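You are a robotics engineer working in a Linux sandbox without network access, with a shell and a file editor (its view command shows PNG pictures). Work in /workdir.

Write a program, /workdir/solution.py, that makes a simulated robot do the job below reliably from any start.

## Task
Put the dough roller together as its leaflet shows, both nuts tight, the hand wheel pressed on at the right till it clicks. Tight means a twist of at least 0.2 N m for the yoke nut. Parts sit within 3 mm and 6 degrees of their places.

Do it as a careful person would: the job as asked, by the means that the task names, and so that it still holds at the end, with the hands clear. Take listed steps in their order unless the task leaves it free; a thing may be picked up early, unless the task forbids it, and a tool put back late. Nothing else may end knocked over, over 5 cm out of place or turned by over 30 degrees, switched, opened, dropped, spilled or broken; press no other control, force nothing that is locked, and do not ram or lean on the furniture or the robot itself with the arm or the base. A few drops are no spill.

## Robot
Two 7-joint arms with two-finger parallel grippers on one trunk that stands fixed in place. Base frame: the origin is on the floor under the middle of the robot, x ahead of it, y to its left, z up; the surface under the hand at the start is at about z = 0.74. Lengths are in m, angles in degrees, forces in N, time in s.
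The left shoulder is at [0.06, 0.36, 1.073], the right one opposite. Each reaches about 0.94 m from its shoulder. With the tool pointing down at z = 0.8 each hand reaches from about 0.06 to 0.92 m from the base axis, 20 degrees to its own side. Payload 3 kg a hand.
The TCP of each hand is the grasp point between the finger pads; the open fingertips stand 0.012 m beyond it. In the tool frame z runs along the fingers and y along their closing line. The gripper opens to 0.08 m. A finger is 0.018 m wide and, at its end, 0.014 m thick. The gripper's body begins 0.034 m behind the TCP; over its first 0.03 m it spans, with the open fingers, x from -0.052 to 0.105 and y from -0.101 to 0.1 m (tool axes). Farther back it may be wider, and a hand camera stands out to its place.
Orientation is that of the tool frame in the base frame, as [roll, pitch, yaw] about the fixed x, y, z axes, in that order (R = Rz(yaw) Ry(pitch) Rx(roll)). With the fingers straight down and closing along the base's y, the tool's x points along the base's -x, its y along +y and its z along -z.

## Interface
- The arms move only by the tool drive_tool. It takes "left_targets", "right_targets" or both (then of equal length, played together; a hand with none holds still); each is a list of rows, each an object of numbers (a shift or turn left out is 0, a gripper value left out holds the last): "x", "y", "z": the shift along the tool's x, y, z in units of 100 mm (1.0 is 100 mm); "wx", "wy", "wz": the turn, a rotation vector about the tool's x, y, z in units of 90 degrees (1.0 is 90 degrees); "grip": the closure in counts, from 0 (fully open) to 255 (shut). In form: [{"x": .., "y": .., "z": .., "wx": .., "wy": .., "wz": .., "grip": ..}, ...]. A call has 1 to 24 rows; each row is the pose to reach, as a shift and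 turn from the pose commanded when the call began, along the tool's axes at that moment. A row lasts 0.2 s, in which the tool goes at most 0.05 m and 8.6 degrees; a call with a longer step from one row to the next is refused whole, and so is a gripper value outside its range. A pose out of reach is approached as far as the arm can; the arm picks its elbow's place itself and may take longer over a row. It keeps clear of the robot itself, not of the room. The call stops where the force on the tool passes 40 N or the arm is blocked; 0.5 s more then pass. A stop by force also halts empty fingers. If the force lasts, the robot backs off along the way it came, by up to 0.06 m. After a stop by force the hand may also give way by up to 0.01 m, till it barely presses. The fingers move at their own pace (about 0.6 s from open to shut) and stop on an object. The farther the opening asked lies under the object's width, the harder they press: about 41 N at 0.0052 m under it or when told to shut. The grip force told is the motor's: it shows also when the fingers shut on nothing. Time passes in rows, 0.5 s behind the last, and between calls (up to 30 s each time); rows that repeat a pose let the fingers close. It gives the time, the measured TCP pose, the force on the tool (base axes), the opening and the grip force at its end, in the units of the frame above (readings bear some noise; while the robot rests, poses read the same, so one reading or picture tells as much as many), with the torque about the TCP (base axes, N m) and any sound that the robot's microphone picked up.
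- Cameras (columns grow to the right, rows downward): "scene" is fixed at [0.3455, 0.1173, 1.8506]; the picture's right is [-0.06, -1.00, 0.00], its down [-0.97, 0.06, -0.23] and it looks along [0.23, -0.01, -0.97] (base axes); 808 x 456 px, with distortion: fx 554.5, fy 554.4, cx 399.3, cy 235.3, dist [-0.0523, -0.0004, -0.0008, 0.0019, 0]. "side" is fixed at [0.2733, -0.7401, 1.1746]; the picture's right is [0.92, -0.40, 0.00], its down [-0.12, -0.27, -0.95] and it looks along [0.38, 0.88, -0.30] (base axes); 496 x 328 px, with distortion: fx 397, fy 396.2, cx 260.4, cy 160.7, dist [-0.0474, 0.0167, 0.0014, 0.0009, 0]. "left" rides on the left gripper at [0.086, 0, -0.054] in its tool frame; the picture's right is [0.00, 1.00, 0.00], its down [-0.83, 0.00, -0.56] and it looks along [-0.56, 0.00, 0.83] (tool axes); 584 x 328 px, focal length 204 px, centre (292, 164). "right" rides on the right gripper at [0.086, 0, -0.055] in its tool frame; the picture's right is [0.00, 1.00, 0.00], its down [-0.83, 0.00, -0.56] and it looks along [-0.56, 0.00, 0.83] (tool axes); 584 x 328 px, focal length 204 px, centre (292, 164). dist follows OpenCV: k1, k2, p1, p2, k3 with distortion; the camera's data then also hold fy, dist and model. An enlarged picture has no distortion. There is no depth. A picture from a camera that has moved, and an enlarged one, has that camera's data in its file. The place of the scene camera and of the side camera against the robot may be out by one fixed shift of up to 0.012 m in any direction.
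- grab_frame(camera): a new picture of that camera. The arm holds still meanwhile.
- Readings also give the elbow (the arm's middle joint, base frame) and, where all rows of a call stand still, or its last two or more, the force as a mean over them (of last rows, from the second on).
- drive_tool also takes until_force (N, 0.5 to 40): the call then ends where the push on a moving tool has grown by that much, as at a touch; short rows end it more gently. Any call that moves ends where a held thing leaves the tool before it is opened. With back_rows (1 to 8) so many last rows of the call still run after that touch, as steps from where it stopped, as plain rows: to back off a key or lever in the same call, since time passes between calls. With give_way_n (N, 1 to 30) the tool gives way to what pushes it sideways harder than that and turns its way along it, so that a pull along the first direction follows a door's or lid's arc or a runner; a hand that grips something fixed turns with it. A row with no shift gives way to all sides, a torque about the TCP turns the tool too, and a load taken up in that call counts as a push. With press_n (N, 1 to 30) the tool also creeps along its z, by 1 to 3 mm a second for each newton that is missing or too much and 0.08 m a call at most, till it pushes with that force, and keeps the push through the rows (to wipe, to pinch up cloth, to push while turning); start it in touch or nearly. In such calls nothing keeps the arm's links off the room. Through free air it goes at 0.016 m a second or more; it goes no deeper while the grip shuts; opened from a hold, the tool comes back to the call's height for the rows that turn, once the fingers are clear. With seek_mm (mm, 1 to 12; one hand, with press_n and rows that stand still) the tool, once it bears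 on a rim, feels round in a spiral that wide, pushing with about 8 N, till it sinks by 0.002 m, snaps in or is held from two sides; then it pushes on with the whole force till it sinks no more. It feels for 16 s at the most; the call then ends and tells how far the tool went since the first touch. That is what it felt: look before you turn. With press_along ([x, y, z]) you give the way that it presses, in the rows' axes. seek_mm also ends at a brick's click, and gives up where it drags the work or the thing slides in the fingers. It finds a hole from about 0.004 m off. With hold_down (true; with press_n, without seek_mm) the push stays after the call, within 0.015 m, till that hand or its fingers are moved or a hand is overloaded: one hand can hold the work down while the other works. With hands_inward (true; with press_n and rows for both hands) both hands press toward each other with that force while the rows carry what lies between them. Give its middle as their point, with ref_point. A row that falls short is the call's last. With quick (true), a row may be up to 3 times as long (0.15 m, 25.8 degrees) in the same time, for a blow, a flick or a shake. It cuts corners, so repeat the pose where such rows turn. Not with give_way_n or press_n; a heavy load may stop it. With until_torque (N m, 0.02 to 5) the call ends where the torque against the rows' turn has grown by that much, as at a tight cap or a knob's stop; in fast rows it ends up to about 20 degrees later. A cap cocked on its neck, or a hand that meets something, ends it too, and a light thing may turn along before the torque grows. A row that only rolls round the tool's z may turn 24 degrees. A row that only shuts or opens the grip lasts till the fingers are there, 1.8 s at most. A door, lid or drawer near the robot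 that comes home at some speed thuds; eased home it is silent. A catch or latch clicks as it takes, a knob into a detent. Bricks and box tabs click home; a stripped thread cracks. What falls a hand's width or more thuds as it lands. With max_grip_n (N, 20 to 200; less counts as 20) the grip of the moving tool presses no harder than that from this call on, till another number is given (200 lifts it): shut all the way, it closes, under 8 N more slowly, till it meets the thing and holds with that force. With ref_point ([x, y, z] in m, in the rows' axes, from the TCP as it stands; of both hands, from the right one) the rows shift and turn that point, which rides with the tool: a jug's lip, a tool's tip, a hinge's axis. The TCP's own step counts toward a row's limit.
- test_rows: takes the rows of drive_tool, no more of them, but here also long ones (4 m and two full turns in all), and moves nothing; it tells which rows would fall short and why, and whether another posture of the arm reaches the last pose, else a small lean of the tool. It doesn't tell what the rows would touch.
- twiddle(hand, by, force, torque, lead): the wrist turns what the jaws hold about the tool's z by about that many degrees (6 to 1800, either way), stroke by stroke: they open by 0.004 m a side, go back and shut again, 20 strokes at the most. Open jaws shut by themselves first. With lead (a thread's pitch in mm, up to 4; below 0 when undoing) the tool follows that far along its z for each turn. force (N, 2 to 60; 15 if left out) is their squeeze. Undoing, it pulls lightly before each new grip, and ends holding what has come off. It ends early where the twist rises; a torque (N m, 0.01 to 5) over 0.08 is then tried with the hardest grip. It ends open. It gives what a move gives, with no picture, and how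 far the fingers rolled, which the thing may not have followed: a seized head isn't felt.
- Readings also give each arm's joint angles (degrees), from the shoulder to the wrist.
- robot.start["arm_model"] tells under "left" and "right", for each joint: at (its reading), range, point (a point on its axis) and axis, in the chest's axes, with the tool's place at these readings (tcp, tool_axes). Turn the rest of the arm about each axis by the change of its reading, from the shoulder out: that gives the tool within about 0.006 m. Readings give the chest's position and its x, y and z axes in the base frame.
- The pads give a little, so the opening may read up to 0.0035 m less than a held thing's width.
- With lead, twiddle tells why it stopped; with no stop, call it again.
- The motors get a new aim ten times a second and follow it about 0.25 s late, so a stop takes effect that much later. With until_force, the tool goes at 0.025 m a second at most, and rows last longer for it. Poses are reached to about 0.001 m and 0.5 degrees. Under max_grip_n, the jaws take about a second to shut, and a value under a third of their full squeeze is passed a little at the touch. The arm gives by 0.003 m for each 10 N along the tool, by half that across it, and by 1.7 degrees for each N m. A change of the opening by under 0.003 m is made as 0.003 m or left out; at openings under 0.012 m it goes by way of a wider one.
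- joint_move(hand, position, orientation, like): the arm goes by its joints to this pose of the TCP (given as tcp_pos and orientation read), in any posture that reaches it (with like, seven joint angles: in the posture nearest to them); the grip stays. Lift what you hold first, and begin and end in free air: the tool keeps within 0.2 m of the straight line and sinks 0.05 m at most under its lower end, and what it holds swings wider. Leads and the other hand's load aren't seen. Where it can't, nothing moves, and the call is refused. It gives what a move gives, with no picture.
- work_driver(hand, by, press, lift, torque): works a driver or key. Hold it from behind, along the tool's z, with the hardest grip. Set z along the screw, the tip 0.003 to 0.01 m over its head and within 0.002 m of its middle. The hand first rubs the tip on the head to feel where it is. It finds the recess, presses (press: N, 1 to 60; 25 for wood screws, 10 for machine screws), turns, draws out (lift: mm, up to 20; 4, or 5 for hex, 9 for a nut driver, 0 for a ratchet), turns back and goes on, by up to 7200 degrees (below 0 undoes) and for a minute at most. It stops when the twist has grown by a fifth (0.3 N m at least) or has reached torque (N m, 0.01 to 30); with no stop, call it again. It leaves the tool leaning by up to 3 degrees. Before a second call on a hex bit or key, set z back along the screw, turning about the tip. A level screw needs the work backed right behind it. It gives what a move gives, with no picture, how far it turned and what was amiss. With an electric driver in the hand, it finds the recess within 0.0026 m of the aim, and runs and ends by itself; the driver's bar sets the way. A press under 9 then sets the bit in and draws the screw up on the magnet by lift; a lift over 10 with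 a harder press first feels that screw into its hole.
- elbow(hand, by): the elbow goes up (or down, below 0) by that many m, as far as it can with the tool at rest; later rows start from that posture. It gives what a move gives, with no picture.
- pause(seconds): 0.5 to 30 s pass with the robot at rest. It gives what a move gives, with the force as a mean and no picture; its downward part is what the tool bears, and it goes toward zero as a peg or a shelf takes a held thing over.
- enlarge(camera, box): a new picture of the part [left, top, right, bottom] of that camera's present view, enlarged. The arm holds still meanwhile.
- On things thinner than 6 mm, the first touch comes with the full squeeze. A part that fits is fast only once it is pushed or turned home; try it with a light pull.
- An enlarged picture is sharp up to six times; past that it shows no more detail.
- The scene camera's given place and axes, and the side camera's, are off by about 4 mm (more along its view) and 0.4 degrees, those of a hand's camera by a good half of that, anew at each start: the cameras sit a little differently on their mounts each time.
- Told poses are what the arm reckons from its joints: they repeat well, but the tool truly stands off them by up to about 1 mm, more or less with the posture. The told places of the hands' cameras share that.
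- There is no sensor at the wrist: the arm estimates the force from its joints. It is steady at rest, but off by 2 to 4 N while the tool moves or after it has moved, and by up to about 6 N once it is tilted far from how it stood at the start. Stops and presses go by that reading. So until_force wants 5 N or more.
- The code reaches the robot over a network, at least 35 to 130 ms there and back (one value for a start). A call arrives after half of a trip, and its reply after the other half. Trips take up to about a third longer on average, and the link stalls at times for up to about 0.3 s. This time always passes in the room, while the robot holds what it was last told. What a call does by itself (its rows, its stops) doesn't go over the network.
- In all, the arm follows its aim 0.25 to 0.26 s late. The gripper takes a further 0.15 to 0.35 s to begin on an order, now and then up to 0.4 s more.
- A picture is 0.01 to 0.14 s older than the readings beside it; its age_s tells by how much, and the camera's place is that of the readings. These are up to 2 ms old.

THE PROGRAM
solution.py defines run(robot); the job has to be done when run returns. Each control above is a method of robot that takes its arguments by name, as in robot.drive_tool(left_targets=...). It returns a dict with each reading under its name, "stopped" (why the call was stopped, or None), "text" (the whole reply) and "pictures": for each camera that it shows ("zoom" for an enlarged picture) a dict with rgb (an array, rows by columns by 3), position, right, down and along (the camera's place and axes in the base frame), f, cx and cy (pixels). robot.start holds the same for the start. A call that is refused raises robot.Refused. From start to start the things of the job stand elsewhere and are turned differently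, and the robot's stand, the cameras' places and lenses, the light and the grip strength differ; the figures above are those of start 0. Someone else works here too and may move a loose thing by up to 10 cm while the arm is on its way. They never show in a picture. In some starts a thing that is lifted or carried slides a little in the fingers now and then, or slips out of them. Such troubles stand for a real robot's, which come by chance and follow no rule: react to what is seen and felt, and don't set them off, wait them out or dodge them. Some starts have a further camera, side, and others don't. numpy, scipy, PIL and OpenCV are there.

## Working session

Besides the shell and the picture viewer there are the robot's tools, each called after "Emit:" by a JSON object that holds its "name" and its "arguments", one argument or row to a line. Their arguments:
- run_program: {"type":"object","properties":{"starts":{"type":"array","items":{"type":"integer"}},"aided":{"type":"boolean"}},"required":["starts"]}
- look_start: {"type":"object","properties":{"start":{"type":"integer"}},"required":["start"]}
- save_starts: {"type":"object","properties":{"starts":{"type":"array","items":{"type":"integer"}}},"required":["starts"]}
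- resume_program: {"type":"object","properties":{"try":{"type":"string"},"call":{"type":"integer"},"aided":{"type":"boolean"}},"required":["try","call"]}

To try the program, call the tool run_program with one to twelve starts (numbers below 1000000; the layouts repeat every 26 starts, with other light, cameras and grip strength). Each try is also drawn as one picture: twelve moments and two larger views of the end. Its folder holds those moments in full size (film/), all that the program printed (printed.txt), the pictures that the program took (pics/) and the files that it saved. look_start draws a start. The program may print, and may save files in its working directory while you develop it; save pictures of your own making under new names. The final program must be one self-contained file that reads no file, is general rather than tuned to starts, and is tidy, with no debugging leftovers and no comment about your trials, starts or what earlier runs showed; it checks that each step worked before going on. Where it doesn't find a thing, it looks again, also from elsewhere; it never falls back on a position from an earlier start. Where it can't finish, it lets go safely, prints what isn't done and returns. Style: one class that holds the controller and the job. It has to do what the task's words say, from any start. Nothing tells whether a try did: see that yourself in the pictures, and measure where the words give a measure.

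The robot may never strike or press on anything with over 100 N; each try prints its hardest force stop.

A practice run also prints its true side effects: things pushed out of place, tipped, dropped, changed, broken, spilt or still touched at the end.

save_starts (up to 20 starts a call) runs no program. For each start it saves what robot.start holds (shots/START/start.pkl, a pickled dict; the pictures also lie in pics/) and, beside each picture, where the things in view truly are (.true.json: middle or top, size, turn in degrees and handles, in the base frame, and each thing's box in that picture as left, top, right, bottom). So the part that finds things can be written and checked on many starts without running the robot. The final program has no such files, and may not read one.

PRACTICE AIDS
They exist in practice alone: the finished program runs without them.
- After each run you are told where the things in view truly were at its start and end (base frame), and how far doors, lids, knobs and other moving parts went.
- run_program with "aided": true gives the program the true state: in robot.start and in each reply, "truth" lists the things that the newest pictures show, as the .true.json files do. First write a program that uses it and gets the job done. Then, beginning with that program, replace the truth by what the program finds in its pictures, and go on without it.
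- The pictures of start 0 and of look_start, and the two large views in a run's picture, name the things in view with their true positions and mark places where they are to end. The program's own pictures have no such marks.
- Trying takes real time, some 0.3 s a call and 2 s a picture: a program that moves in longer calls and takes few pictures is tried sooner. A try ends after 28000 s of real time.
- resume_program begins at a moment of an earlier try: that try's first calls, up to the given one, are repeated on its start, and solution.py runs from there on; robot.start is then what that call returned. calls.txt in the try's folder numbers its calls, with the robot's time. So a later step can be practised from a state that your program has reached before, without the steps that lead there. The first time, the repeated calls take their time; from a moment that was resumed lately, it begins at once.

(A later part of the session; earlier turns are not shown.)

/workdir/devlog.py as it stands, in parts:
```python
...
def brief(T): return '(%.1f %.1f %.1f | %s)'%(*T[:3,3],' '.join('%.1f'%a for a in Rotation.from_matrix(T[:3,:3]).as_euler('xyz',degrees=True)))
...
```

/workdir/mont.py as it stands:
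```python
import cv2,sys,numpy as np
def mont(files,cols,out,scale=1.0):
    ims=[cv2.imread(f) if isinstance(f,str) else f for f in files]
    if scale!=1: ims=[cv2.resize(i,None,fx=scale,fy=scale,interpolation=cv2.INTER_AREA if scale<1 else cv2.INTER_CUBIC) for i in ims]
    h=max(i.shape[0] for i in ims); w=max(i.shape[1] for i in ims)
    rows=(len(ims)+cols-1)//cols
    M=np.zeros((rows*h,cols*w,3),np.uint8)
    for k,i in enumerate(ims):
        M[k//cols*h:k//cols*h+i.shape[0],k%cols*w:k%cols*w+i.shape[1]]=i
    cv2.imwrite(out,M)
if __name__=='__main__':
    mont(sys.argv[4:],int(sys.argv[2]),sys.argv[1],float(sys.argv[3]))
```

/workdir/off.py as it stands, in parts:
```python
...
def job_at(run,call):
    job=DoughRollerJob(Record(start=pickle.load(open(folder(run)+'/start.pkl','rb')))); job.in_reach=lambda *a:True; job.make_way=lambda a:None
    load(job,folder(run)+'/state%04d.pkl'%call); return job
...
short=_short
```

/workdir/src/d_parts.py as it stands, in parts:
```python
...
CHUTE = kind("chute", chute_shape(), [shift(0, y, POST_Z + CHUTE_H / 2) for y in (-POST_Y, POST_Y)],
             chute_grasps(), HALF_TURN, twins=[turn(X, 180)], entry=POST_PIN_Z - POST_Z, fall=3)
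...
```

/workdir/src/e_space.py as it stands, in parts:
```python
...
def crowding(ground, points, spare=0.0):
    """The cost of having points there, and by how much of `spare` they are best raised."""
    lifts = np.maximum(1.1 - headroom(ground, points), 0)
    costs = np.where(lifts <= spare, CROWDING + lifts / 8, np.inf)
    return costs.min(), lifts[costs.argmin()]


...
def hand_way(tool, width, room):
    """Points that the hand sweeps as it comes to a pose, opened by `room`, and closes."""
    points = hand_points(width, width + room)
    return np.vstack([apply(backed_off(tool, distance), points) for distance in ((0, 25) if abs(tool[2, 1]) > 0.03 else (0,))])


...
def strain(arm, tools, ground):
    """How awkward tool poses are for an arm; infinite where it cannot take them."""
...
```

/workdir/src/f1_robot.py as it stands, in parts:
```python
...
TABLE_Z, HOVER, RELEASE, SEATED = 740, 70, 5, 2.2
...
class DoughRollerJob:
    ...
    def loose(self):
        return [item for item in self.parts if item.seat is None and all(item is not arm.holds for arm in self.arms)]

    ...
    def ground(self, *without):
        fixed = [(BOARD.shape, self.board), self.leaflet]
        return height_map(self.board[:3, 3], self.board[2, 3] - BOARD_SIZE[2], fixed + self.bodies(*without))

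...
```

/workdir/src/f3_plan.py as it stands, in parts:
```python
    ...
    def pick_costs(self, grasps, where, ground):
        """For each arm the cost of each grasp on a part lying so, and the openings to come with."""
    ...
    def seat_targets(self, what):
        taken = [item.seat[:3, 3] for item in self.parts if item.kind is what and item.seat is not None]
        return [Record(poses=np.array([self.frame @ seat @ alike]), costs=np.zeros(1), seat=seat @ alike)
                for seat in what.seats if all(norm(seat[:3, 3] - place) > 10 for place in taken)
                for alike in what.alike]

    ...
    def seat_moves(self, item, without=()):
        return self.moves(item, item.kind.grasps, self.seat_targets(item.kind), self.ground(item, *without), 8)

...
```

View /workdir/v/m.png

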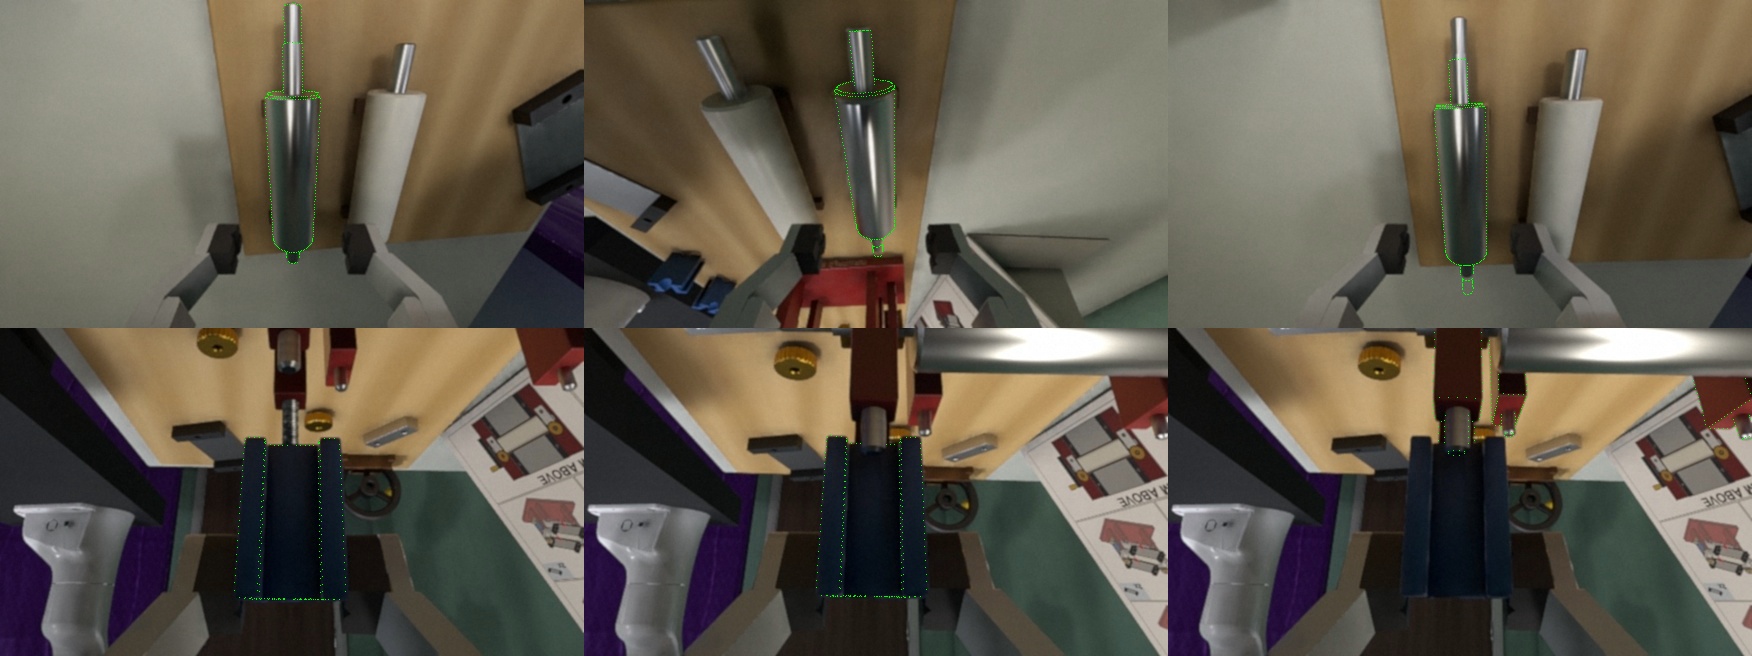

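```bash
cd /workdir; for s in 9 10 11; do echo "=== $s"; python3 lg.py 025_start$s | sed 's/twiddle \(left\|right\)  *//g; s/fingers rolled//g; s/the twist at the wrist rose to the torque asked for/TIGHT/' | cut -c1-480 ; done
```

```text
=== 9

<move bearing left cost 3.9 lift 26.9 w 24/40 to S(-75.0 0.0 55.7 | 0.0 0.0 #45 L0.72/88 f0.6 f0.6 S0.66/76,F0.68 f0.6 S0.66/73,F0.69 f0.5 f0.4 C0.56/36 [ 0.38  0.45 -0.04] 
<move bearing left cost 32.0 lift 0.0 w 34/50 to (536.1 100.9 763.8 | -90.0 #69 L0.62/57 f0.7 f0.9 f2.1 L0.54/45 
<move bearing left cost 6.8 lift 0.0 w 34/50 to (366.3 -68.7 763.0 | 0.0 0. #85 L0.70/93 f0.5 f0.9 f2.6 L0.63/53 
<move bearing right cost 3.7 lift 25.3 w 24/40 to S(75.0 0.0 55.7 | 0.0 0.0 #102 L0.53/56 f1.0 f0.7 S0.58/60,F0.55 f0.1 S0.60/56,F0.56 f0.1 f0.2 C0.40/20 [-0.37 -0.42  0.4 ] 
<move pressure roller left cost 2.0 lift 0.0 w 36/52 to (415.8 -61.7 770.0  #127 L0.66/120 f1.2 f0.4 f3.2 L0.60/102 
<move drive roller left cost 6.4 lift 0.0 w 12/28 to (903.5 105.6 771.7 | 0 #147 L0.50/56 f1.0 f0.9 L0.34/58 
<move drive roller left cost 7.9 lift 0.0 w 36/42 to (882.1 82.6 771.5 | 0. #160 L0.33/64 f0.8 f1.1 L0.31/55 
<move drive roller left cost 10.9 lift 0.0 w 36/52 to (769.5 206.8 770.0 |  #173 L0.41/63 f0.7 f0.3 f1.6 L0.48/56 
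<move drive roller left cost 0.4 lift 0.0 w 36/52 to S(0.0 0.0 66.7 | 6.0 0 #189 L0.43/66 f0.4 f0.4 S0.66/81,F0.61 f0.3 S0.53/73,F0.68 f0.8 f0.7 C0.48/86 [-0.58 -0.14 -0.25] 
<move spacer left cost 0.3 lift 0.0 w 24/40 to S(-75.0 0.0 85.0 | 0.0 0.0 0 #212 L0.63/79 f0.7 f0.5 S0.63/82,F0.67 f0.8 S0.62/78,F0.66 f0.3 f1.1 C0.61/65 [ 0.07 -0.2   0.4 ] 
<move spacer left cost 1.6 lift 0.0 w 34/50 to (698.8 221.0 770.3 | 0.0 0.0 #235 L0.76/107 f0.2 f0.8 f2.6 L0.79/112 
<move spacer left cost 0.3 lift 0.0 w 24/40 to S(75.0 0.0 85.0 | 0.0 0.0 18 #251 L0.66/79 f0.5 f0.2 !263 drive_tool left stopped in row 5 (left hand): the held thing left the tool; the commanded pose is now the measured **travel FAILED cpu 0.** **insert FAILED cpu 0.** **review #263 t373** 
<move spacer left cost 4.4 lift 0.0 w 34/50 to (698.8 221.0 771.6 | 0.0 7.5 #283 L0.75/112 f0.3 f0.4 f3.3 L0.78/69 !302 test_rows left  left hand would fall short: row 22, 23, 24 (row 22: joint 1 at its end (1 is at the shoulder); sho !303 test_rows left  left hand would fall short: row 22, 23, 24 (row 22: joint 1 at its end (1 is at the shoulder); sho 
<move spacer left cost 0.6 lift 0.0 w 24/40 to S(75.0 0.0 85.0 | 0.0 0.0 18 #301 L0.68/102 f0.1 f0.2 S0.67/91,F0.63 f0.2 S0.64/84,F0.63 f0.6 f1.4 C0.68/94 [-0.28 -0.01  0.23] 
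<move pressure roller left cost 0.0 lift 0.0 w 36/52 to S(0.0 0.0 103.3 | 0 #327 L0.61/90 f0.4 f0.7 S0.56/85,F0.62 f0.4 S0.59/90,F0.63 f0.8 f1.4 C0.73/110 [-0.29 -0.64  0.28] 
<move yoke right cost 0.0 lift 0.0 w 60/76 to S(75.0 0.0 116.6 | 0.0 0.0 18 #350 L0.62/70 f0.2 f1.2 S0.58/81,F0.50 f0.8 S0.54/81,F0.53 f0.5 f1.5 C0.71/89 [-0.32 -0.05  0.9 ] 
<move yoke left cost 0.7 lift 0.0 w 60/76 to S(-75.0 0.0 116.6 | 0.0 0.0 18 #376 L0.69/112 f0.2 f0.8 S0.70/89,F0.62 f1.3 S0.71/91,F0.60 f0.3 f1.5 C0.83/111 [ 0.04 -0.5   0.11] 
<move nut left cost 0.0 lift 0.0 w 28/44 to S(75.0 19.2 129.6 | 0.0 0.0 -16 #401 L0.68/64 f0.6 f0.1 S0.60/47,F0.70 f0.4 S0.52/44,F0.70 f5.1 !421 : 1170.0 / strokes: 7 !422 : 900.0 / strokes: 6 !423 : 900.0 / strokes: 6 !424 : 900.0 / strokes: 6 !425 TIGHT : 587.0 / strokes: 6 C0.45/33 [-0.2  -0.18  0.49] 
<move nut left cost 0.3 lift 0.0 w 28/44 to (698.8 221.0 759.0 | 0.0 0.0 -9 #427 L0.49/41 f0.2 f0.4 f2.0 L0.66/59 
<move nut left cost 0.0 lift 0.0 w 28/44 to S(-75.0 19.2 129.6 | 0.0 0.0 20 #443 L0.67/60 f0.5 f0.4 S0.38/36,F0.62 f0.5 S0.53/42,F0.60 f4.0 !463 : 1100.0 / strokes: 7 !464 : 900.0 / strokes: 6 !465 : 900.0 / strokes: 6 !466 : 720.0 / strokes: 5 !467 : 720.0 / strokes: 5 !468 : 720.0 / strokes: 5 !469 : 600.0 / strokes: 6 !470 : 711.0 / strokes: 6 !471 TIGHT : 829.0 / strokes: 7 C0.46/35 [-0.86  0.73  2.24] f0.4 !479 the twist at the wrist rose to the torque asked for : 417.0 
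<move chute left cost 0.3 lift 0.0 w 14/30 to S(0.0 -48.0 84.7 | 0.0 0.0 18 #481 L0.81/198 f0.7 f0.2 S0.66/151,F0.59 f0.6 S0.67/148,F0.48 f0.8 f1.3 C0.69/163 [-0.6  -0.28  0.25] 
<move chute left cost 0.5 lift 0.0 w 14/30 to S(0.0 48.0 84.7 | 0.0 0.0 180 #504 L0.78/185 f0.7 f1.3 S0.65/130,F0.66 f1.3 S0.60/108,F0.09 f6.5 f1.0 S0.60/102,F0.03 f6.5 f0.8 S0.60/108,F0.05 f7.0 f0.5 S0.60/104,F0.17 f6.3 f0.8 S0.60/102,F0.23 f6.6 f0.8 S0.60/105,F0.04 f6.5 f0.9 S0.60/111,F0.13 f7.2 f0.5 S0.60/113,F0.01 f7.5 f0.7 S0.60/105,F0.02 f7.1 f1.1 S0.60/108,F0.05 f7.2 **insert FAILED cpu 9.** **review #578 t1686** 
held <move chute left cost 0.5 lift 0.0 w 14/30 to (764.3 316.1 759.4 | 0.0 #591 f15.7 **set_down FAILED cpu ** **review #595 t1707** 
held <move chute left cost 0.5 lift 0.0 w 14/30 to (764.3 316.1 759.4 | 0.0 #608 f15.4 **set_down FAILED cpu ** **review #612 t1727** 
held <move chute left cost 0.5 lift 0.0 w 14/30 to (764.3 316.1 759.4 | 0.0 #625 f17.6 **set_down FAILED cpu ** **review #629 t1748** 
held <move chute left cost 0.5 lift 0.0 w 14/30 to (764.3 316.1 759.4 | 0.0 #642 f16.7 **set_down FAILED cpu ** **review #646 t1768** 
held <move chute left cost 0.5 lift 0.0 w 14/30 to (764.3 316.1 759.4 | 0.0 #659 f12.4
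=== 10

<move bearing left cost 5.2 lift 26.9 w 24/40 to S(-75.0 0.0 55.7 | 0.0 0.0 #36 L0.70/88 f0.7 f0.2 S0.66/69,F0.59 f0.5 S0.64/69,F0.61 f0.8 f0.9 C0.49/42 [-0.19  0.57 -0.14] 
<move bearing left cost 4.4 lift 0.0 w 34/50 to (480.5 -128.3 762.2 | 0.0 0 #60 L0.65/77 f0.1 f0.6 f1.9 L0.65/76 
<move bearing right cost 3.9 lift 26.9 w 24/40 to S(75.0 0.0 55.7 | 0.0 0.0 #77 L0.61/72 f1.0 f0.4 S0.69/84,F0.66 f0.4 S0.67/75,F0.69 f0.5 f0.6 C0.43/19 [ 0.14 -0.1   0.25] 
<move drive roller left cost 4.2 lift 0.0 w 10/26 to (904.4 105.4 771.0 | - #102 L0.37/45 f1.3 f0.6 L0.26/41 **locate FAILED cpu 1.** **set_down FAILED cpu ** **review #118 t151** 
<move drive roller left cost 4.0 lift 0.0 w 12/28 to (883.5 84.2 769.2 | 0. #141 L0.22/48 **locate FAILED cpu 1.** **review #148 t180** 
<move drive roller left cost 6.7 lift 0.0 w 12/28 to (877.1 75.1 767.0 | 0. #227 L0.29/49 f0.8 f0.6 L0.28/41 !241 test_rows left  left hand would fall short: row 6, 7 (row 6: the arm is stretched; short by 0.013 m and 24.0 degre 
<move drive roller left cost 9.6 lift 2.6 w 36/42 to S(0.0 0.0 66.7 | -12.0 #240 L0.48/70 f0.6 f0.2 S0.57/58,F0.42 f0.5 S0.56/60,F0.54 f0.8 f1.7 C0.44/48 [-0.2   0.32  0.18] 
<move spacer left cost 0.6 lift 0.0 w 24/40 to S(-75.0 0.0 85.0 | 0.0 0.0 0 #264 L0.56/78 f1.2 f0.8 S0.59/86,F0.57 f0.7 S0.62/84,F0.57 f0.4 f1.6 C0.61/67 [ 0.08  0.38  0.05] 
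<move spacer left cost 0.6 lift 0.0 w 24/40 to S(75.0 0.0 85.0 | 0.0 0.0 18 #286 L0.55/85 f2.1 f0.6 S0.63/88,F0.55 f1.1 S0.60/78,F0.55 f0.5 f1.8 C0.62/75 [ 0.21 -0.19  0.63] 
<move pressure roller left cost 2.1 lift 0.0 w 36/52 to S(0.0 0.0 103.3 | - #308 L0.65/103 f0.4 f0.4 S0.56/74,F0.63 f0.8 S0.56/74,F0.64 f0.6 f1.3 C0.54/77 [-0.09 -0.36  0.3 ] 
<move yoke right cost 0.0 lift 0.0 w 60/76 to S(75.0 0.0 116.6 | 0.0 0.0 18 #337 L0.77/125 f0.3 f1.0 S0.60/81,F0.65 f0.2 S0.58/86,F0.67 f0.2 f1.3 C0.80/107 [-0.41 -0.13  0.23] 
<move yoke left cost 0.8 lift 0.0 w 20/36 to (792.0 352.3 757.2 | 0.0 0.0 1 #362 L0.65/68 f0.7 f0.3 f2.0 L0.74/82 
<move yoke left cost 0.3 lift 0.0 w 60/76 to S(-75.0 0.0 116.6 | 0.0 0.0 0. #381 L0.72/100 f0.6 f0.6 S0.58/82,F0.56 f2.0 S0.59/88,F0.56 f0.5 f1.5 C0.77/93 [ 0.3  -0.14 -0.03] 
<move nut left cost 0.0 lift 0.0 w 28/44 to S(75.0 19.2 129.6 | 0.0 0.0 -20 #404 L0.53/41 f0.4 f0.8 S0.41/29,F0.47 f0.6 S0.40/26,F0.45 f3.3 !424 : 1020.0 / strokes: 7 !425 : 890.0 / strokes: 6 !426 : 900.0 / strokes: 6 !427 : 900.0 / strokes: 6 !428 TIGHT : 320.0 / strokes: 6 C0.45/29 [ 0.28  0.35  0.34] 
<move nut left cost 0.0 lift 0.0 w 28/44 to S(-75.0 19.2 129.6 | 0.0 0.0 60 #430 L0.53/44 f0.4 f0.7 S0.39/25,F0.51 f0.9 S0.40/25,F0.52 f4.3 !450 the grip shut on nothing heard: thud, thud / : 60.0 / strokes: 1 **screw FAILED cpu 0.0** C0.15/-19 [-0.52  0.99 -0.31] **review #461 t890** 
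None cpu 4.0 #537 **review #537 t927** **locate FAILED cpu 0.** 
None cpu 4.2 #614 **review #614 t971** **locate FAILED cpu 0.** 
None cpu 4.1 #685 **review #685 t1013** **locate FAILED cpu 0.** 
None cpu 3.9 #762
=== 11

<move bearing left cost 6.2 lift 28.7 w 24/40 to S(75.0 0.0 55.7 | 0.0 0.0  #39 L0.62/56 f1.2 f0.7 S0.62/67,F0.61 f0.9 S0.63/61,F0.64 f0.3 f0.1 C0.44/21 [ 0.16 -0.04  0.15] 
<move bearing left cost 8.0 lift 0.0 w 34/50 to (537.5 410.5 763.9 | 0.0 7. #63 L0.76/102 f0.2 **take FAILED cpu 0.0** **review #74 t89** **locate FAILED cpu 1.** 
<move bearing left cost 8.0 lift 0.0 w 34/50 to (537.5 410.5 763.9 | 0.0 7. #100 L0.78/50 f0.8 f0.9 !116 drive_tool left stopped in row 11 (left hand): the arm was blocked (forearm on something outside); the commanded p f21.9 **set_down FAILED cpu ** **review #116 t146** !117 drive_tool left  the left forearm leant on something, up to 5 N 
held <move bearing left cost 5.8 lift 0.0 w 35/50 to (507.5 410.5 765.9 | 0 #139 !141 drive_tool left stopped in row 4 (left hand): the arm was blocked (upper arm on something outside); the commanded  **travel FAILED cpu 0.** **set_down FAILED cpu ** **review #141 t168** !142 drive_tool left  the left upper arm leant on something, up to 15 N 
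held <move bearing left cost 5.8 lift 0.0 w 35/50 to (537.5 410.5 765.9 | 0 #163 !165 drive_tool left stopped in row 4 (left hand): the arm was blocked; the commanded pose is now the measured one the  **travel FAILED cpu 0.** **set_down FAILED cpu ** **review #165 t184** !166 drive_tool left  the left upper arm leant on something, up to 24 N 
held <move bearing left cost 5.8 lift 0.0 w 35/50 to (507.8 -109.5 765.9 |  #187 f1.5 L0.70/89 
<move bearing left cost 4.0 lift 28.9 w 24/40 to S(-75.0 0.0 55.7 | 0.0 0.0 #193 L0.61/59 f1.0 f0.6 S0.59/62|0.62/70,F0.66 f0.5 S0.56/60|0.58/67,F0.66 f0.8 f0.8 C0.51/37 [ 0.15 -0.06  0.05] 
<move drive roller left cost 0.1 lift 0.0 w 36/52 to S(0.0 0.0 66.7 | 12.0  #216 L0.38/52 f0.5 f1.1 S0.63/71,F0.61 f0.7 S0.54/63,F0.69 f0.4 f0.2 C0.45/77 [ 0.04  0.36  0.04] 
<move spacer right cost 0.4 lift 0.0 w 24/40 to S(75.0 0.0 85.0 | 0.0 0.0 0 #239 L0.62/82 f0.9 f0.5 S0.63/77,F0.56 f0.5 S0.64/82,F0.56 f0.1 f1.9 C0.40/50 [-0.07 -0.24  0.42] 
<move spacer left cost 0.4 lift 0.0 w 24/40 to S(-75.0 0.0 85.0 | 0.0 0.0 1 #264 !271 drive_tool left stopped in row 4 (left hand): the arm was blocked; the commanded pose is now the measured one the  **travel FAILED cpu 0.** **review #271 t326** !272 drive_tool left stopped in row 2 (left hand): the arm was blocked; the commanded pose is now the measured one the  !284 drive_tool left stopped in row 2 (left hand): the arm was blocked; the commanded pose is now the measured on
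<move spacer left cost 0.4 lift 0.0 w 24/40 to S(-75.0 0.0 85.0 | 0.0 0.0 1 #292 !295 drive_tool left  the left upper arm leant on something, up to 5 N !296 drive_tool left  the left upper arm leant on something, up to 5 N L0.69/85 f0.6 f0.4 S0.68/96,F0.61 f0.5 S0.66/87,F0.62 f0.9 f1.3 C0.61/59 [ 0.12  0.05  0.22] 
<move pressure roller left cost 0.0 lift 0.0 w 36/52 to S(0.0 0.0 103.3 | 0 #314 L0.67/109 !321 drive_tool left stopped in row 1 (left hand): the arm was blocked (forearm on something outside); the commanded po !322 drive_tool left stopped in row 3 (left hand): the arm was blocked (forearm on something outside); the commanded po f54.7 !323 drive_tool left  the left forearm leant on something, up to 5 N **take FAILED cpu 0.0** **review #323 t381** 
<move pressure roller left cost 0.3 lift 0.0 w 36/52 to S(0.0 0.0 103.3 | 0 #343 !348 drive_tool left stopped in row 8 (left hand): the arm was blocked; the commanded pose is now the measured one the  **travel FAILED cpu 0.** **review #348 t404** !349 drive_tool left  the left upper arm leant on something, up to 11 N 
<move pressure roller left cost 0.3 lift 0.0 w 36/52 to S(0.0 0.0 103.3 | 0 #367 L0.57/96 f0.8 f0.6 S0.36/53|0.62/76,F0.59 f0.7 S0.65/74,F0.66 f0.3 f0.2 C0.55/90 [-0.4  -0.27 -0.37] 
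<move yoke right cost 0.5 lift 0.0 w 60/76 to S(75.0 0.0 116.6 | 0.0 0.0 0. #392 L0.70/100 f0.4 f0.8 S0.63/84,F0.59 f1.0 S0.59/92,F0.61 f0.8 f0.9 C0.78/103 [ 0.27 -0.36  0.41] 
<move yoke left cost 0.5 lift 0.0 w 60/76 to S(-75.0 0.0 116.6 | 0.0 0.0 18 #416 L0.71/90 f1.2 f0.5 S0.54/81,F0.67 f0.8 S0.54/87,F0.66 f0.7 f1.9 C0.86/123 [ 0.52 -0.1   0.21] 
<move nut left cost 0.0 lift 0.0 w 28/44 to S(-75.0 19.2 129.6 | 0.0 0.0 60 #442 L0.72/71 f1.2 f0.3 S0.51/41,F0.59 f0.5 S0.54/43,F0.60 f4.5 !461 : 1110.0 / strokes: 7 !462 : 890.0 / strokes: 6 !463 TIGHT : 134.0 / strokes: 4 C0.58/50 [-0.11 -0.43  0.11] 
<move nut right cost 0.1 lift 0.0 w 28/44 to S(75.0 19.2 129.6 | 0.0 0.0 14 #465 L0.43/33 f0.5 f0.4 S0.45/32,F0.53 f1.4 S0.45/31,F0.56 f4.2 !487 : 1120.0 / strokes: 7 !488 : 930.0 / strokes: 6 !489 TIGHT : 194.0 / strokes: 6 C0.53/46 [-0.13 -0.14  0.45] 
<move chute right cost 0.3 lift 0.0 w 14/30 to S(0.0 -48.0 84.7 | 0.0 0.0 0 #491 L0.65/146 f0.5 f0.3 S0.63/121,F0.55 f0.7 S0.59/94,F0.27 f0.8 f0.7 C0.71/118 [-0.08  0.19 -0.38] 
None cpu 1.8 #514 **review #514 t957** 
None cpu 1.7 #529 **review #529 t969** 
None cpu 1.7 #541 **review #541 t969** 
None cpu 1.7 #553
```

View /workdir/runs/025_start11/film.png

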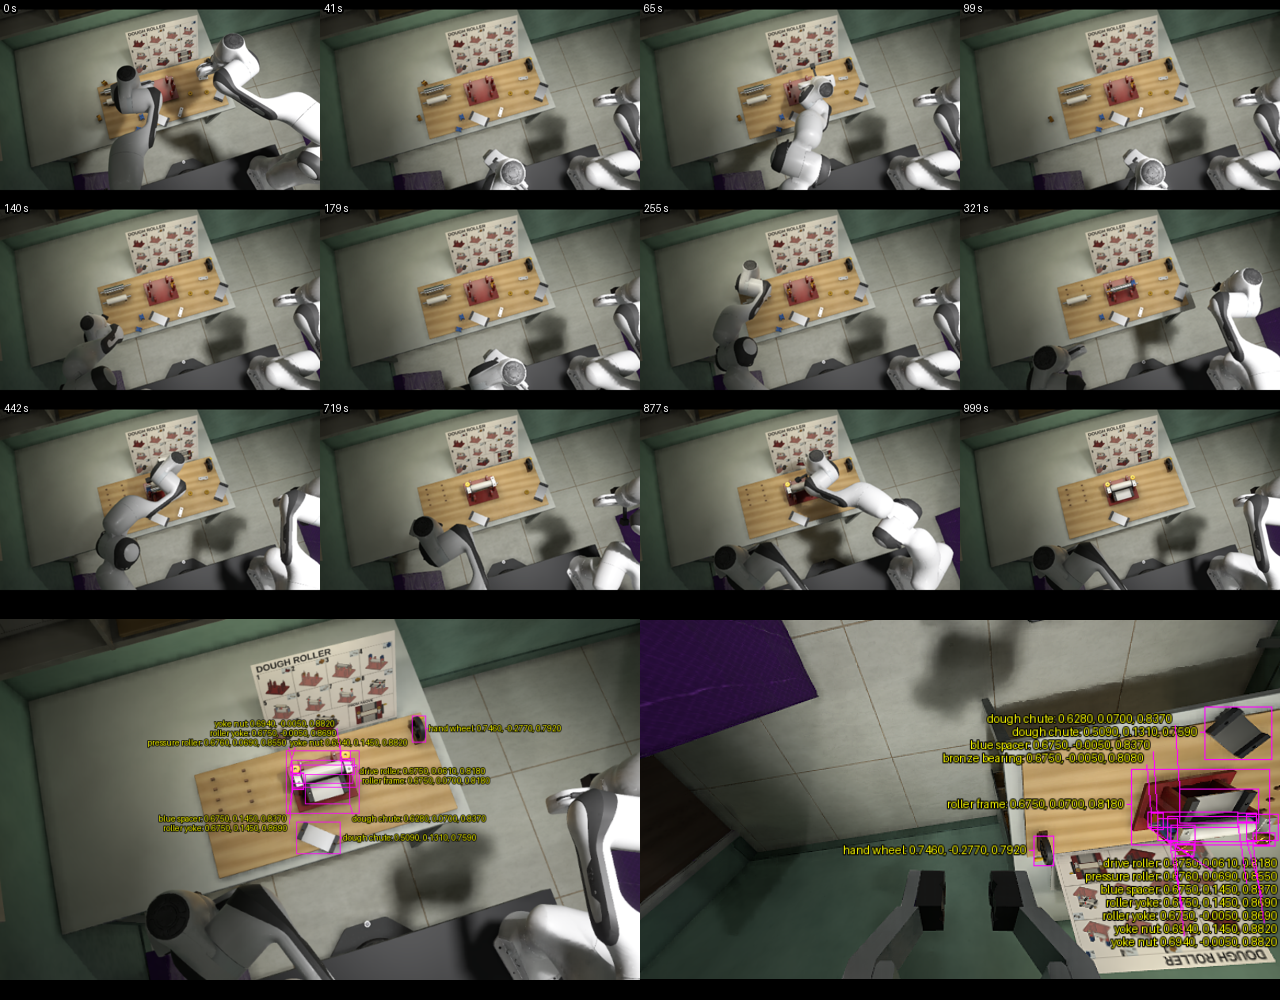

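```bash
cd /workdir; ls runs/025_start11 | grep -v "^fit\|^p0\|^state"; ls runs/025_start11/film; sed -n 108,120p runs/025_start11/calls.txt | cut -c1-200; grep -n "Q left" runs/025_start11/log.txt | sed 's/.*bend/bend/' | head -40; grep "leant\|blocked" runs/025_start11/log.txt | cut -c1-330
```

```text
calls.txt
film
film.png
log.txt
pics
printed.txt
solution.py
start.pkl
00_0s.png
01_41s.png
02_65s.png
03_99s.png
04_140s.png
05_179s.png
06_255s.png
07_321s.png
08_442s.png
09_719s.png
10_877s.png
11_999s.png
108 124.1 s drive_tool
109 126.9 s drive_tool
110 128.6 s drive_tool
111 130.7 s drive_tool
112 130.8 s test_rows
113 135.6 s drive_tool
114 140.4 s drive_tool
115 143.7 s drive_tool
116 146.4 s drive_tool
117 151.1 s drive_tool
118 151.9 s drive_tool
119 152.0 s enlarge
120 152.3 s enlarge
bend 66 str 686 Q left [7.3, 65.2, -10.7, 61.9, -8.5, 53.5, -144.0]
bend 68 str 682 Q left [7.3, 61.7, -10.6, 63.9, -8.9, 55.0, -144.5]
bend 29 str 551 Q left [44.8, 34.5, -15.4, 107.0, -29.0, 15.8, -120.1]
bend 29 str 553 Q left [44.4, 35.8, -15.2, 106.6, -29.0, 15.3, -119.9]
bend 26 str 557 Q left [44.6, 39.5, -15.8, 105.6, -30.1, 12.5, -118.3]
bend 53 str 522 Q left [-10.2, 39.2, -8.4, 112.1, 50.9, 47.2, -140.1]
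bend 73 str 573 Q left [-43.9, 49.4, 16.0, 100.9, 44.0, 59.4, 38.8]
bend 74 str 565 Q left [-44.2, 45.4, 16.2, 102.9, 44.2, 60.9, 40.1]
bend 49 str 434 Q left [-76.6, 47.1, 55.9, 134.3, -21.2, 31.2, -97.2]
bend 67 str 607 Q left [-11.9, 83.2, 68.2, 89.7, -49.8, 63.6, -88.7]
bend 59 str 596 Q left [7.5, 60.8, 48.4, 91.7, -51.9, 61.0, 14.6]
bend 61 str 593 Q left [6.4, 57.7, 49.9, 92.9, -49.7, 62.7, 14.4]
bend 47 str 537 Q left [-37.6, 55.9, 68.1, 105.6, -66.5, 59.0, -122.5]
bend 46 str 537 Q left [-36.9, 56.6, 66.8, 105.7, -67.4, 57.9, -122.0]
bend 43 str 538 Q left [-35.2, 58.5, 63.7, 105.2, -69.4, 55.6, -121.2]
bend 65 str 647 Q left [-27.8, 66.0, 44.7, 75.7, -54.0, 66.6, -62.5]
bend 67 str 643 Q left [-29.6, 63.7, 47.2, 77.2, -53.8, 69.1, -62.4]
bend 58 str 586 Q left [-15.8, 51.8, 54.3, 94.1, -58.0, 63.0, -31.0]
bend 56 str 586 Q left [-15.1, 52.7, 53.2, 94.1, -58.7, 62.0, -30.5]
bend 52 str 589 Q left [-13.0, 56.2, 49.7, 93.2, -61.0, 58.7, -28.9]
bend 43 str 448 Q left [-39.7, 41.8, 50.9, 127.1, -47.4, 42.6, 51.0]
bend 47 str 444 Q left [-42.7, 38.2, 54.9, 128.3, -43.3, 44.6, 48.7]
bend 70 str 591 Q left [-24.9, 47.6, 54.6, 94.6, -38.0, 66.7, 41.4]
bend 70 str 593 Q left [-24.5, 49.6, 54.5, 93.8, -39.6, 66.8, 41.5]
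bend 66 str 592 Q left [-22.9, 52.1, 51.6, 94.1, -41.3, 63.4, 42.1]
bend 50 str 548 Q left [-50.4, 57.6, 59.9, 103.6, -61.3, 57.7, -53.5]
bend 48 str 559 Q left [-37.0, 50.7, 37.5, 104.8, -22.7, 36.2, 98.8]
bend 50 str 553 Q left [-39.4, 47.6, 40.3, 106.4, -22.2, 38.1, 99.0]
bend 73 str 619 Q left [-13.3, 59.0, 60.0, 84.4, -61.8, 80.8, -32.9]
bend 71 str 617 Q left [-13.1, 59.6, 59.0, 84.9, -62.6, 79.2, -32.2]
bend 70 str 618 Q left [-12.5, 60.4, 58.1, 84.7, -62.9, 78.5, -31.5]
bend 40 str 507 Q left [-18.6, 62.9, 59.5, 112.0, -69.9, 53.9, -44.9]
bend 43 str 503 Q left [-20.4, 60.2, 62.4, 113.3, -66.6, 55.7, -46.2]
bend 61 str 568 Q left [-33.8, 54.2, 66.0, 99.3, -53.7, 65.3, -40.2]
bend 59 str 567 Q left [-33.0, 54.7, 64.6, 99.4, -54.6, 64.4, -39.8]
bend 58 str 567 Q left [-32.3, 55.6, 63.3, 99.4, -55.3, 63.2, -39.6]
bend 56 str 634 Q left [8.7, 64.2, 42.1, 80.6, -48.2, 54.2, 63.4]
bend 58 str 629 Q left [6.9, 61.7, 44.8, 82.1, -48.0, 56.6, 63.5]
bend 61 str 582 Q left [-27.0, 48.8, 56.6, 96.3, -45.9, 61.1, 14.2]
bend 61 str 583 Q left [-26.5, 49.6, 55.9, 96.0, -45.7, 60.8, 14.0]
   ! 116 drive_tool left stopped in row 11 (left hand): the arm was blocked (forearm on something outside); the commanded pose is now t the left forearm leant on something, up to 42 N
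    ! 117 drive_tool left  the left forearm leant on something, up to 5 N
    ! 141 drive_tool left stopped in row 4 (left hand): the arm was blocked (upper arm on something outside); the commanded pose is now  the left upper arm leant on something, up to 70 N
    ! 142 drive_tool left  the left upper arm leant on something, up to 15 N
    ! 165 drive_tool left stopped in row 4 (left hand): the arm was blocked; the commanded pose is now the measured one the left upper arm leant on something, up to 26 N
    ! 166 drive_tool left  the left upper arm leant on something, up to 24 N
   ! 271 drive_tool left stopped in row 4 (left hand): the arm was blocked; the commanded pose is now the measured one the left upper arm leant on something, up to 15 N
    ! 272 drive_tool left stopped in row 2 (left hand): the arm was blocked; the commanded pose is now the measured one the left upper arm leant on something, up to 17 N
    ! 284 drive_tool left stopped in row 2 (left hand): the arm was blocked; the commanded pose is now the measured one the left upper arm leant on something, up to 18 N
   ! 295 drive_tool left  the left upper arm leant on something, up to 5 N
   ! 296 drive_tool left  the left upper arm leant on something, up to 5 N
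   ! 321 drive_tool left stopped in row 1 (left hand): the arm was blocked (forearm on something outside); the commanded pose is now th the left forearm leant on something, up to 28 N
   ! 322 drive_tool left stopped in row 3 (left hand): the arm was blocked (forearm on something outside); the commanded pose is now th the left forearm leant on something, up to 42 N
   ! 323 drive_tool left  the left forearm leant on something, up to 5 N
   ! 348 drive_tool left stopped in row 8 (left hand): the arm was blocked; the commanded pose is now the measured one the left upper arm leant on something, up to 26 N
    ! 349 drive_tool left  the left upper arm leant on something, up to 11 N
```

```bash
cd /workdir; export OMP_NUM_THREADS=1; tail -n 42 runs/025_start11/log.txt | cut -c1-200 | head -30; cat > t24.py <<'E'
from off import *
job=job_at('025_start11',529)
print(brief(job.frame),brief(job.board),brief(job.leaflet[1]),len(job.leaflet[0].boxes),job.leaflet[0].bounds)
for p in job.parts: print(short(p),p.seat is not None)
it=[p for p in job.loose() if p.kind is CHUTE][0]
g=job.ground(it)
c,o=job.pick_costs(CHUTE.grasps,it.where,g); print(np.isfinite(c).sum(1))
for t in job.seat_targets(CHUTE):
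    tools=t.poses[0]@CHUTE.grasps.tools
    s=np.array([strain(a,tools,g) for a in job.arms]); print(np.isfinite(s).sum(1))
    cr=np.array([crowding(g,hand_way(T,w,RELEASE),CHUTE.fall)[0] for T,w in zip(tools,CHUTE.grasps.widths)]); print(np.isfinite(cr).sum(),np.isfinite(cr+s).sum(1),np.isfinite(cr+s+c).sum(1))
print([short(m) for m in job.seat_moves(it)])
E
python3 t24.py
```

```text
    rec421 p520 chute 0.65/151 (510.6 130.7 752.9 | 1.8 0.4 50.0)
 > locate #520 t969 scene <hand wheel (746.2 -265.9 790.4 | -3.2 -0.2 -90.2)>
    fit422 p521 hand wheel 0.57/125 (746.2 -265.9 790.3 | -3.2 -0.2 -90.1) d [ 0.02 -0.01 -0.04 -0.05  0.01  0.02] n4
    fit423 p521 hand wheel 0.58/124 (746.2 -265.9 790.3 | -3.2 -0.2 -90.1) d [ 0.02  0.02 -0.04  0.   -0.01  0.  ] n3
    rec424 p521 hand wheel 0.57/124 (746.0 -265.7 790.9 | -3.2 -0.2 -90.2)
 > find_parts #521 t969
  > search #521 t969
> plan #529 t969 [<chute (510.8 130.6 751.6 | 1.7 0.3 50.0)>]
< plan None cpu 1.7
> review #529 t969
 > find_frame #529 t969
    fit425 p531 frame 0.66/223 (675.1 70.4 752.0 | -0.0 -0.1 -89.9) d [-0.   -0.01  0.   -0.    0.   -0.  ] n1
    fit426 p531 frame 0.48/131 (675.2 70.4 752.0 | 0.0 0.1 90.1) d [-0.03 -0.1  -0.   -0.    0.    0.02] n1
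 > locate #531 t969 scene <chute (510.8 130.6 751.6 | 1.7 0.3 50.0)>
    fit427 p532 chute 0.65/153 (510.8 130.6 751.5 | 1.7 0.3 50.0) d [ 0.01 -0.01 -0.05  0.01  0.02 -0.  ] n4
    fit428 p532 chute 0.65/153 (510.8 130.6 751.5 | 1.7 0.3 50.0) d [ 0.   -0.01 -0.05  0.    0.03 -0.01] n2
    rec429 p532 chute 0.65/152 (510.6 130.7 752.8 | 1.9 0.5 50.0)
 > locate #532 t969 scene <hand wheel (746.2 -265.9 790.3 | -3.2 -0.2 -90.1)>
    fit430 p533 hand wheel 0.57/121 (746.2 -265.9 790.3 | -3.3 -0.2 -90.2) d [ 0.02  0.   -0.04 -0.12 -0.01 -0.02] n4
    fit431 p533 hand wheel 0.57/121 (746.2 -265.9 790.2 | -3.5 -0.2 -90.2) d [ 0.02  0.01 -0.03 -0.17 -0.01 -0.01] n3
    rec432 p533 hand wheel 0.56/121 (745.9 -265.7 790.9 | -3.2 -0.2 -90.2)
 > find_parts #533 t969
  > search #533 t969
> plan #541 t969 [<chute (510.8 130.6 751.5 | 1.7 0.3 50.0)>]
< plan None cpu 1.7
> review #541 t969
 > find_frame #541 t969
    fit433 p543 frame 0.66/224 (675.1 70.4 752.0 | -0.0 -0.1 -89.9) d [ 0.  0. -0. -0.  0. -0.] n1
    fit434 p543 frame 0.48/132 (675.2 70.4 752.0 | 0.0 0.1 90.1) d [-0.03 -0.11 -0.   -0.    0.    0.02] n1
 > locate #543 t969 scene <chute (510.8 130.6 751.5 | 1.7 0.3 50.0)>
(675.1 70.4 752.0 | -0.0 -0.1 -89.9) (642.7 70.6 751.5 | 0.0 0.0 -90.0) (822.7 -28.1 739.5 | 0.0 0.0 -90.9) 17 [[-218.    -3.     0. ]
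 [ 218.   208.   261.6]]
<drive roller (676.4 70.4 819.2 | 12.0 0.3 -89.7)> True
<pressure roller (676.6 69.5 855.5 | -0.1 0.5 90.0)> True
<chute (510.8 130.6 751.6 | 1.7 0.3 50.0)> False
<chute (627.5 70.0 836.4 | -0.4 -0.6 -89.9)> True
<hand wheel (746.2 -265.9 790.3 | -3.2 -0.2 -90.1)> False
<yoke (674.8 -4.5 868.7 | -0.2 0.1 -90.0)> True
<yoke (676.2 145.1 868.7 | 0.1 0.2 90.3)> True
<spacer (675.0 -4.6 837.4 | -0.2 -0.8 -89.8)> True
<spacer (675.0 145.4 837.5 | -0.1 -0.1 90.6)> True
<bearing (675.8 -5.7 808.7 | -0.1 -0.8 89.4)> True
<nut (695.2 144.1 882.2 | -0.2 -0.1 -29.9)> True
<nut (694.1 -4.7 881.8 | 0.4 -0.3 50.2)> True
<bearing (676.3 144.2 808.5 | -0.1 -0.3 90.3)> True
[0 0]
[470 304]
145 [61  7] [0 0]
[470 304]
145 [61  7] [0 0]
[]
```

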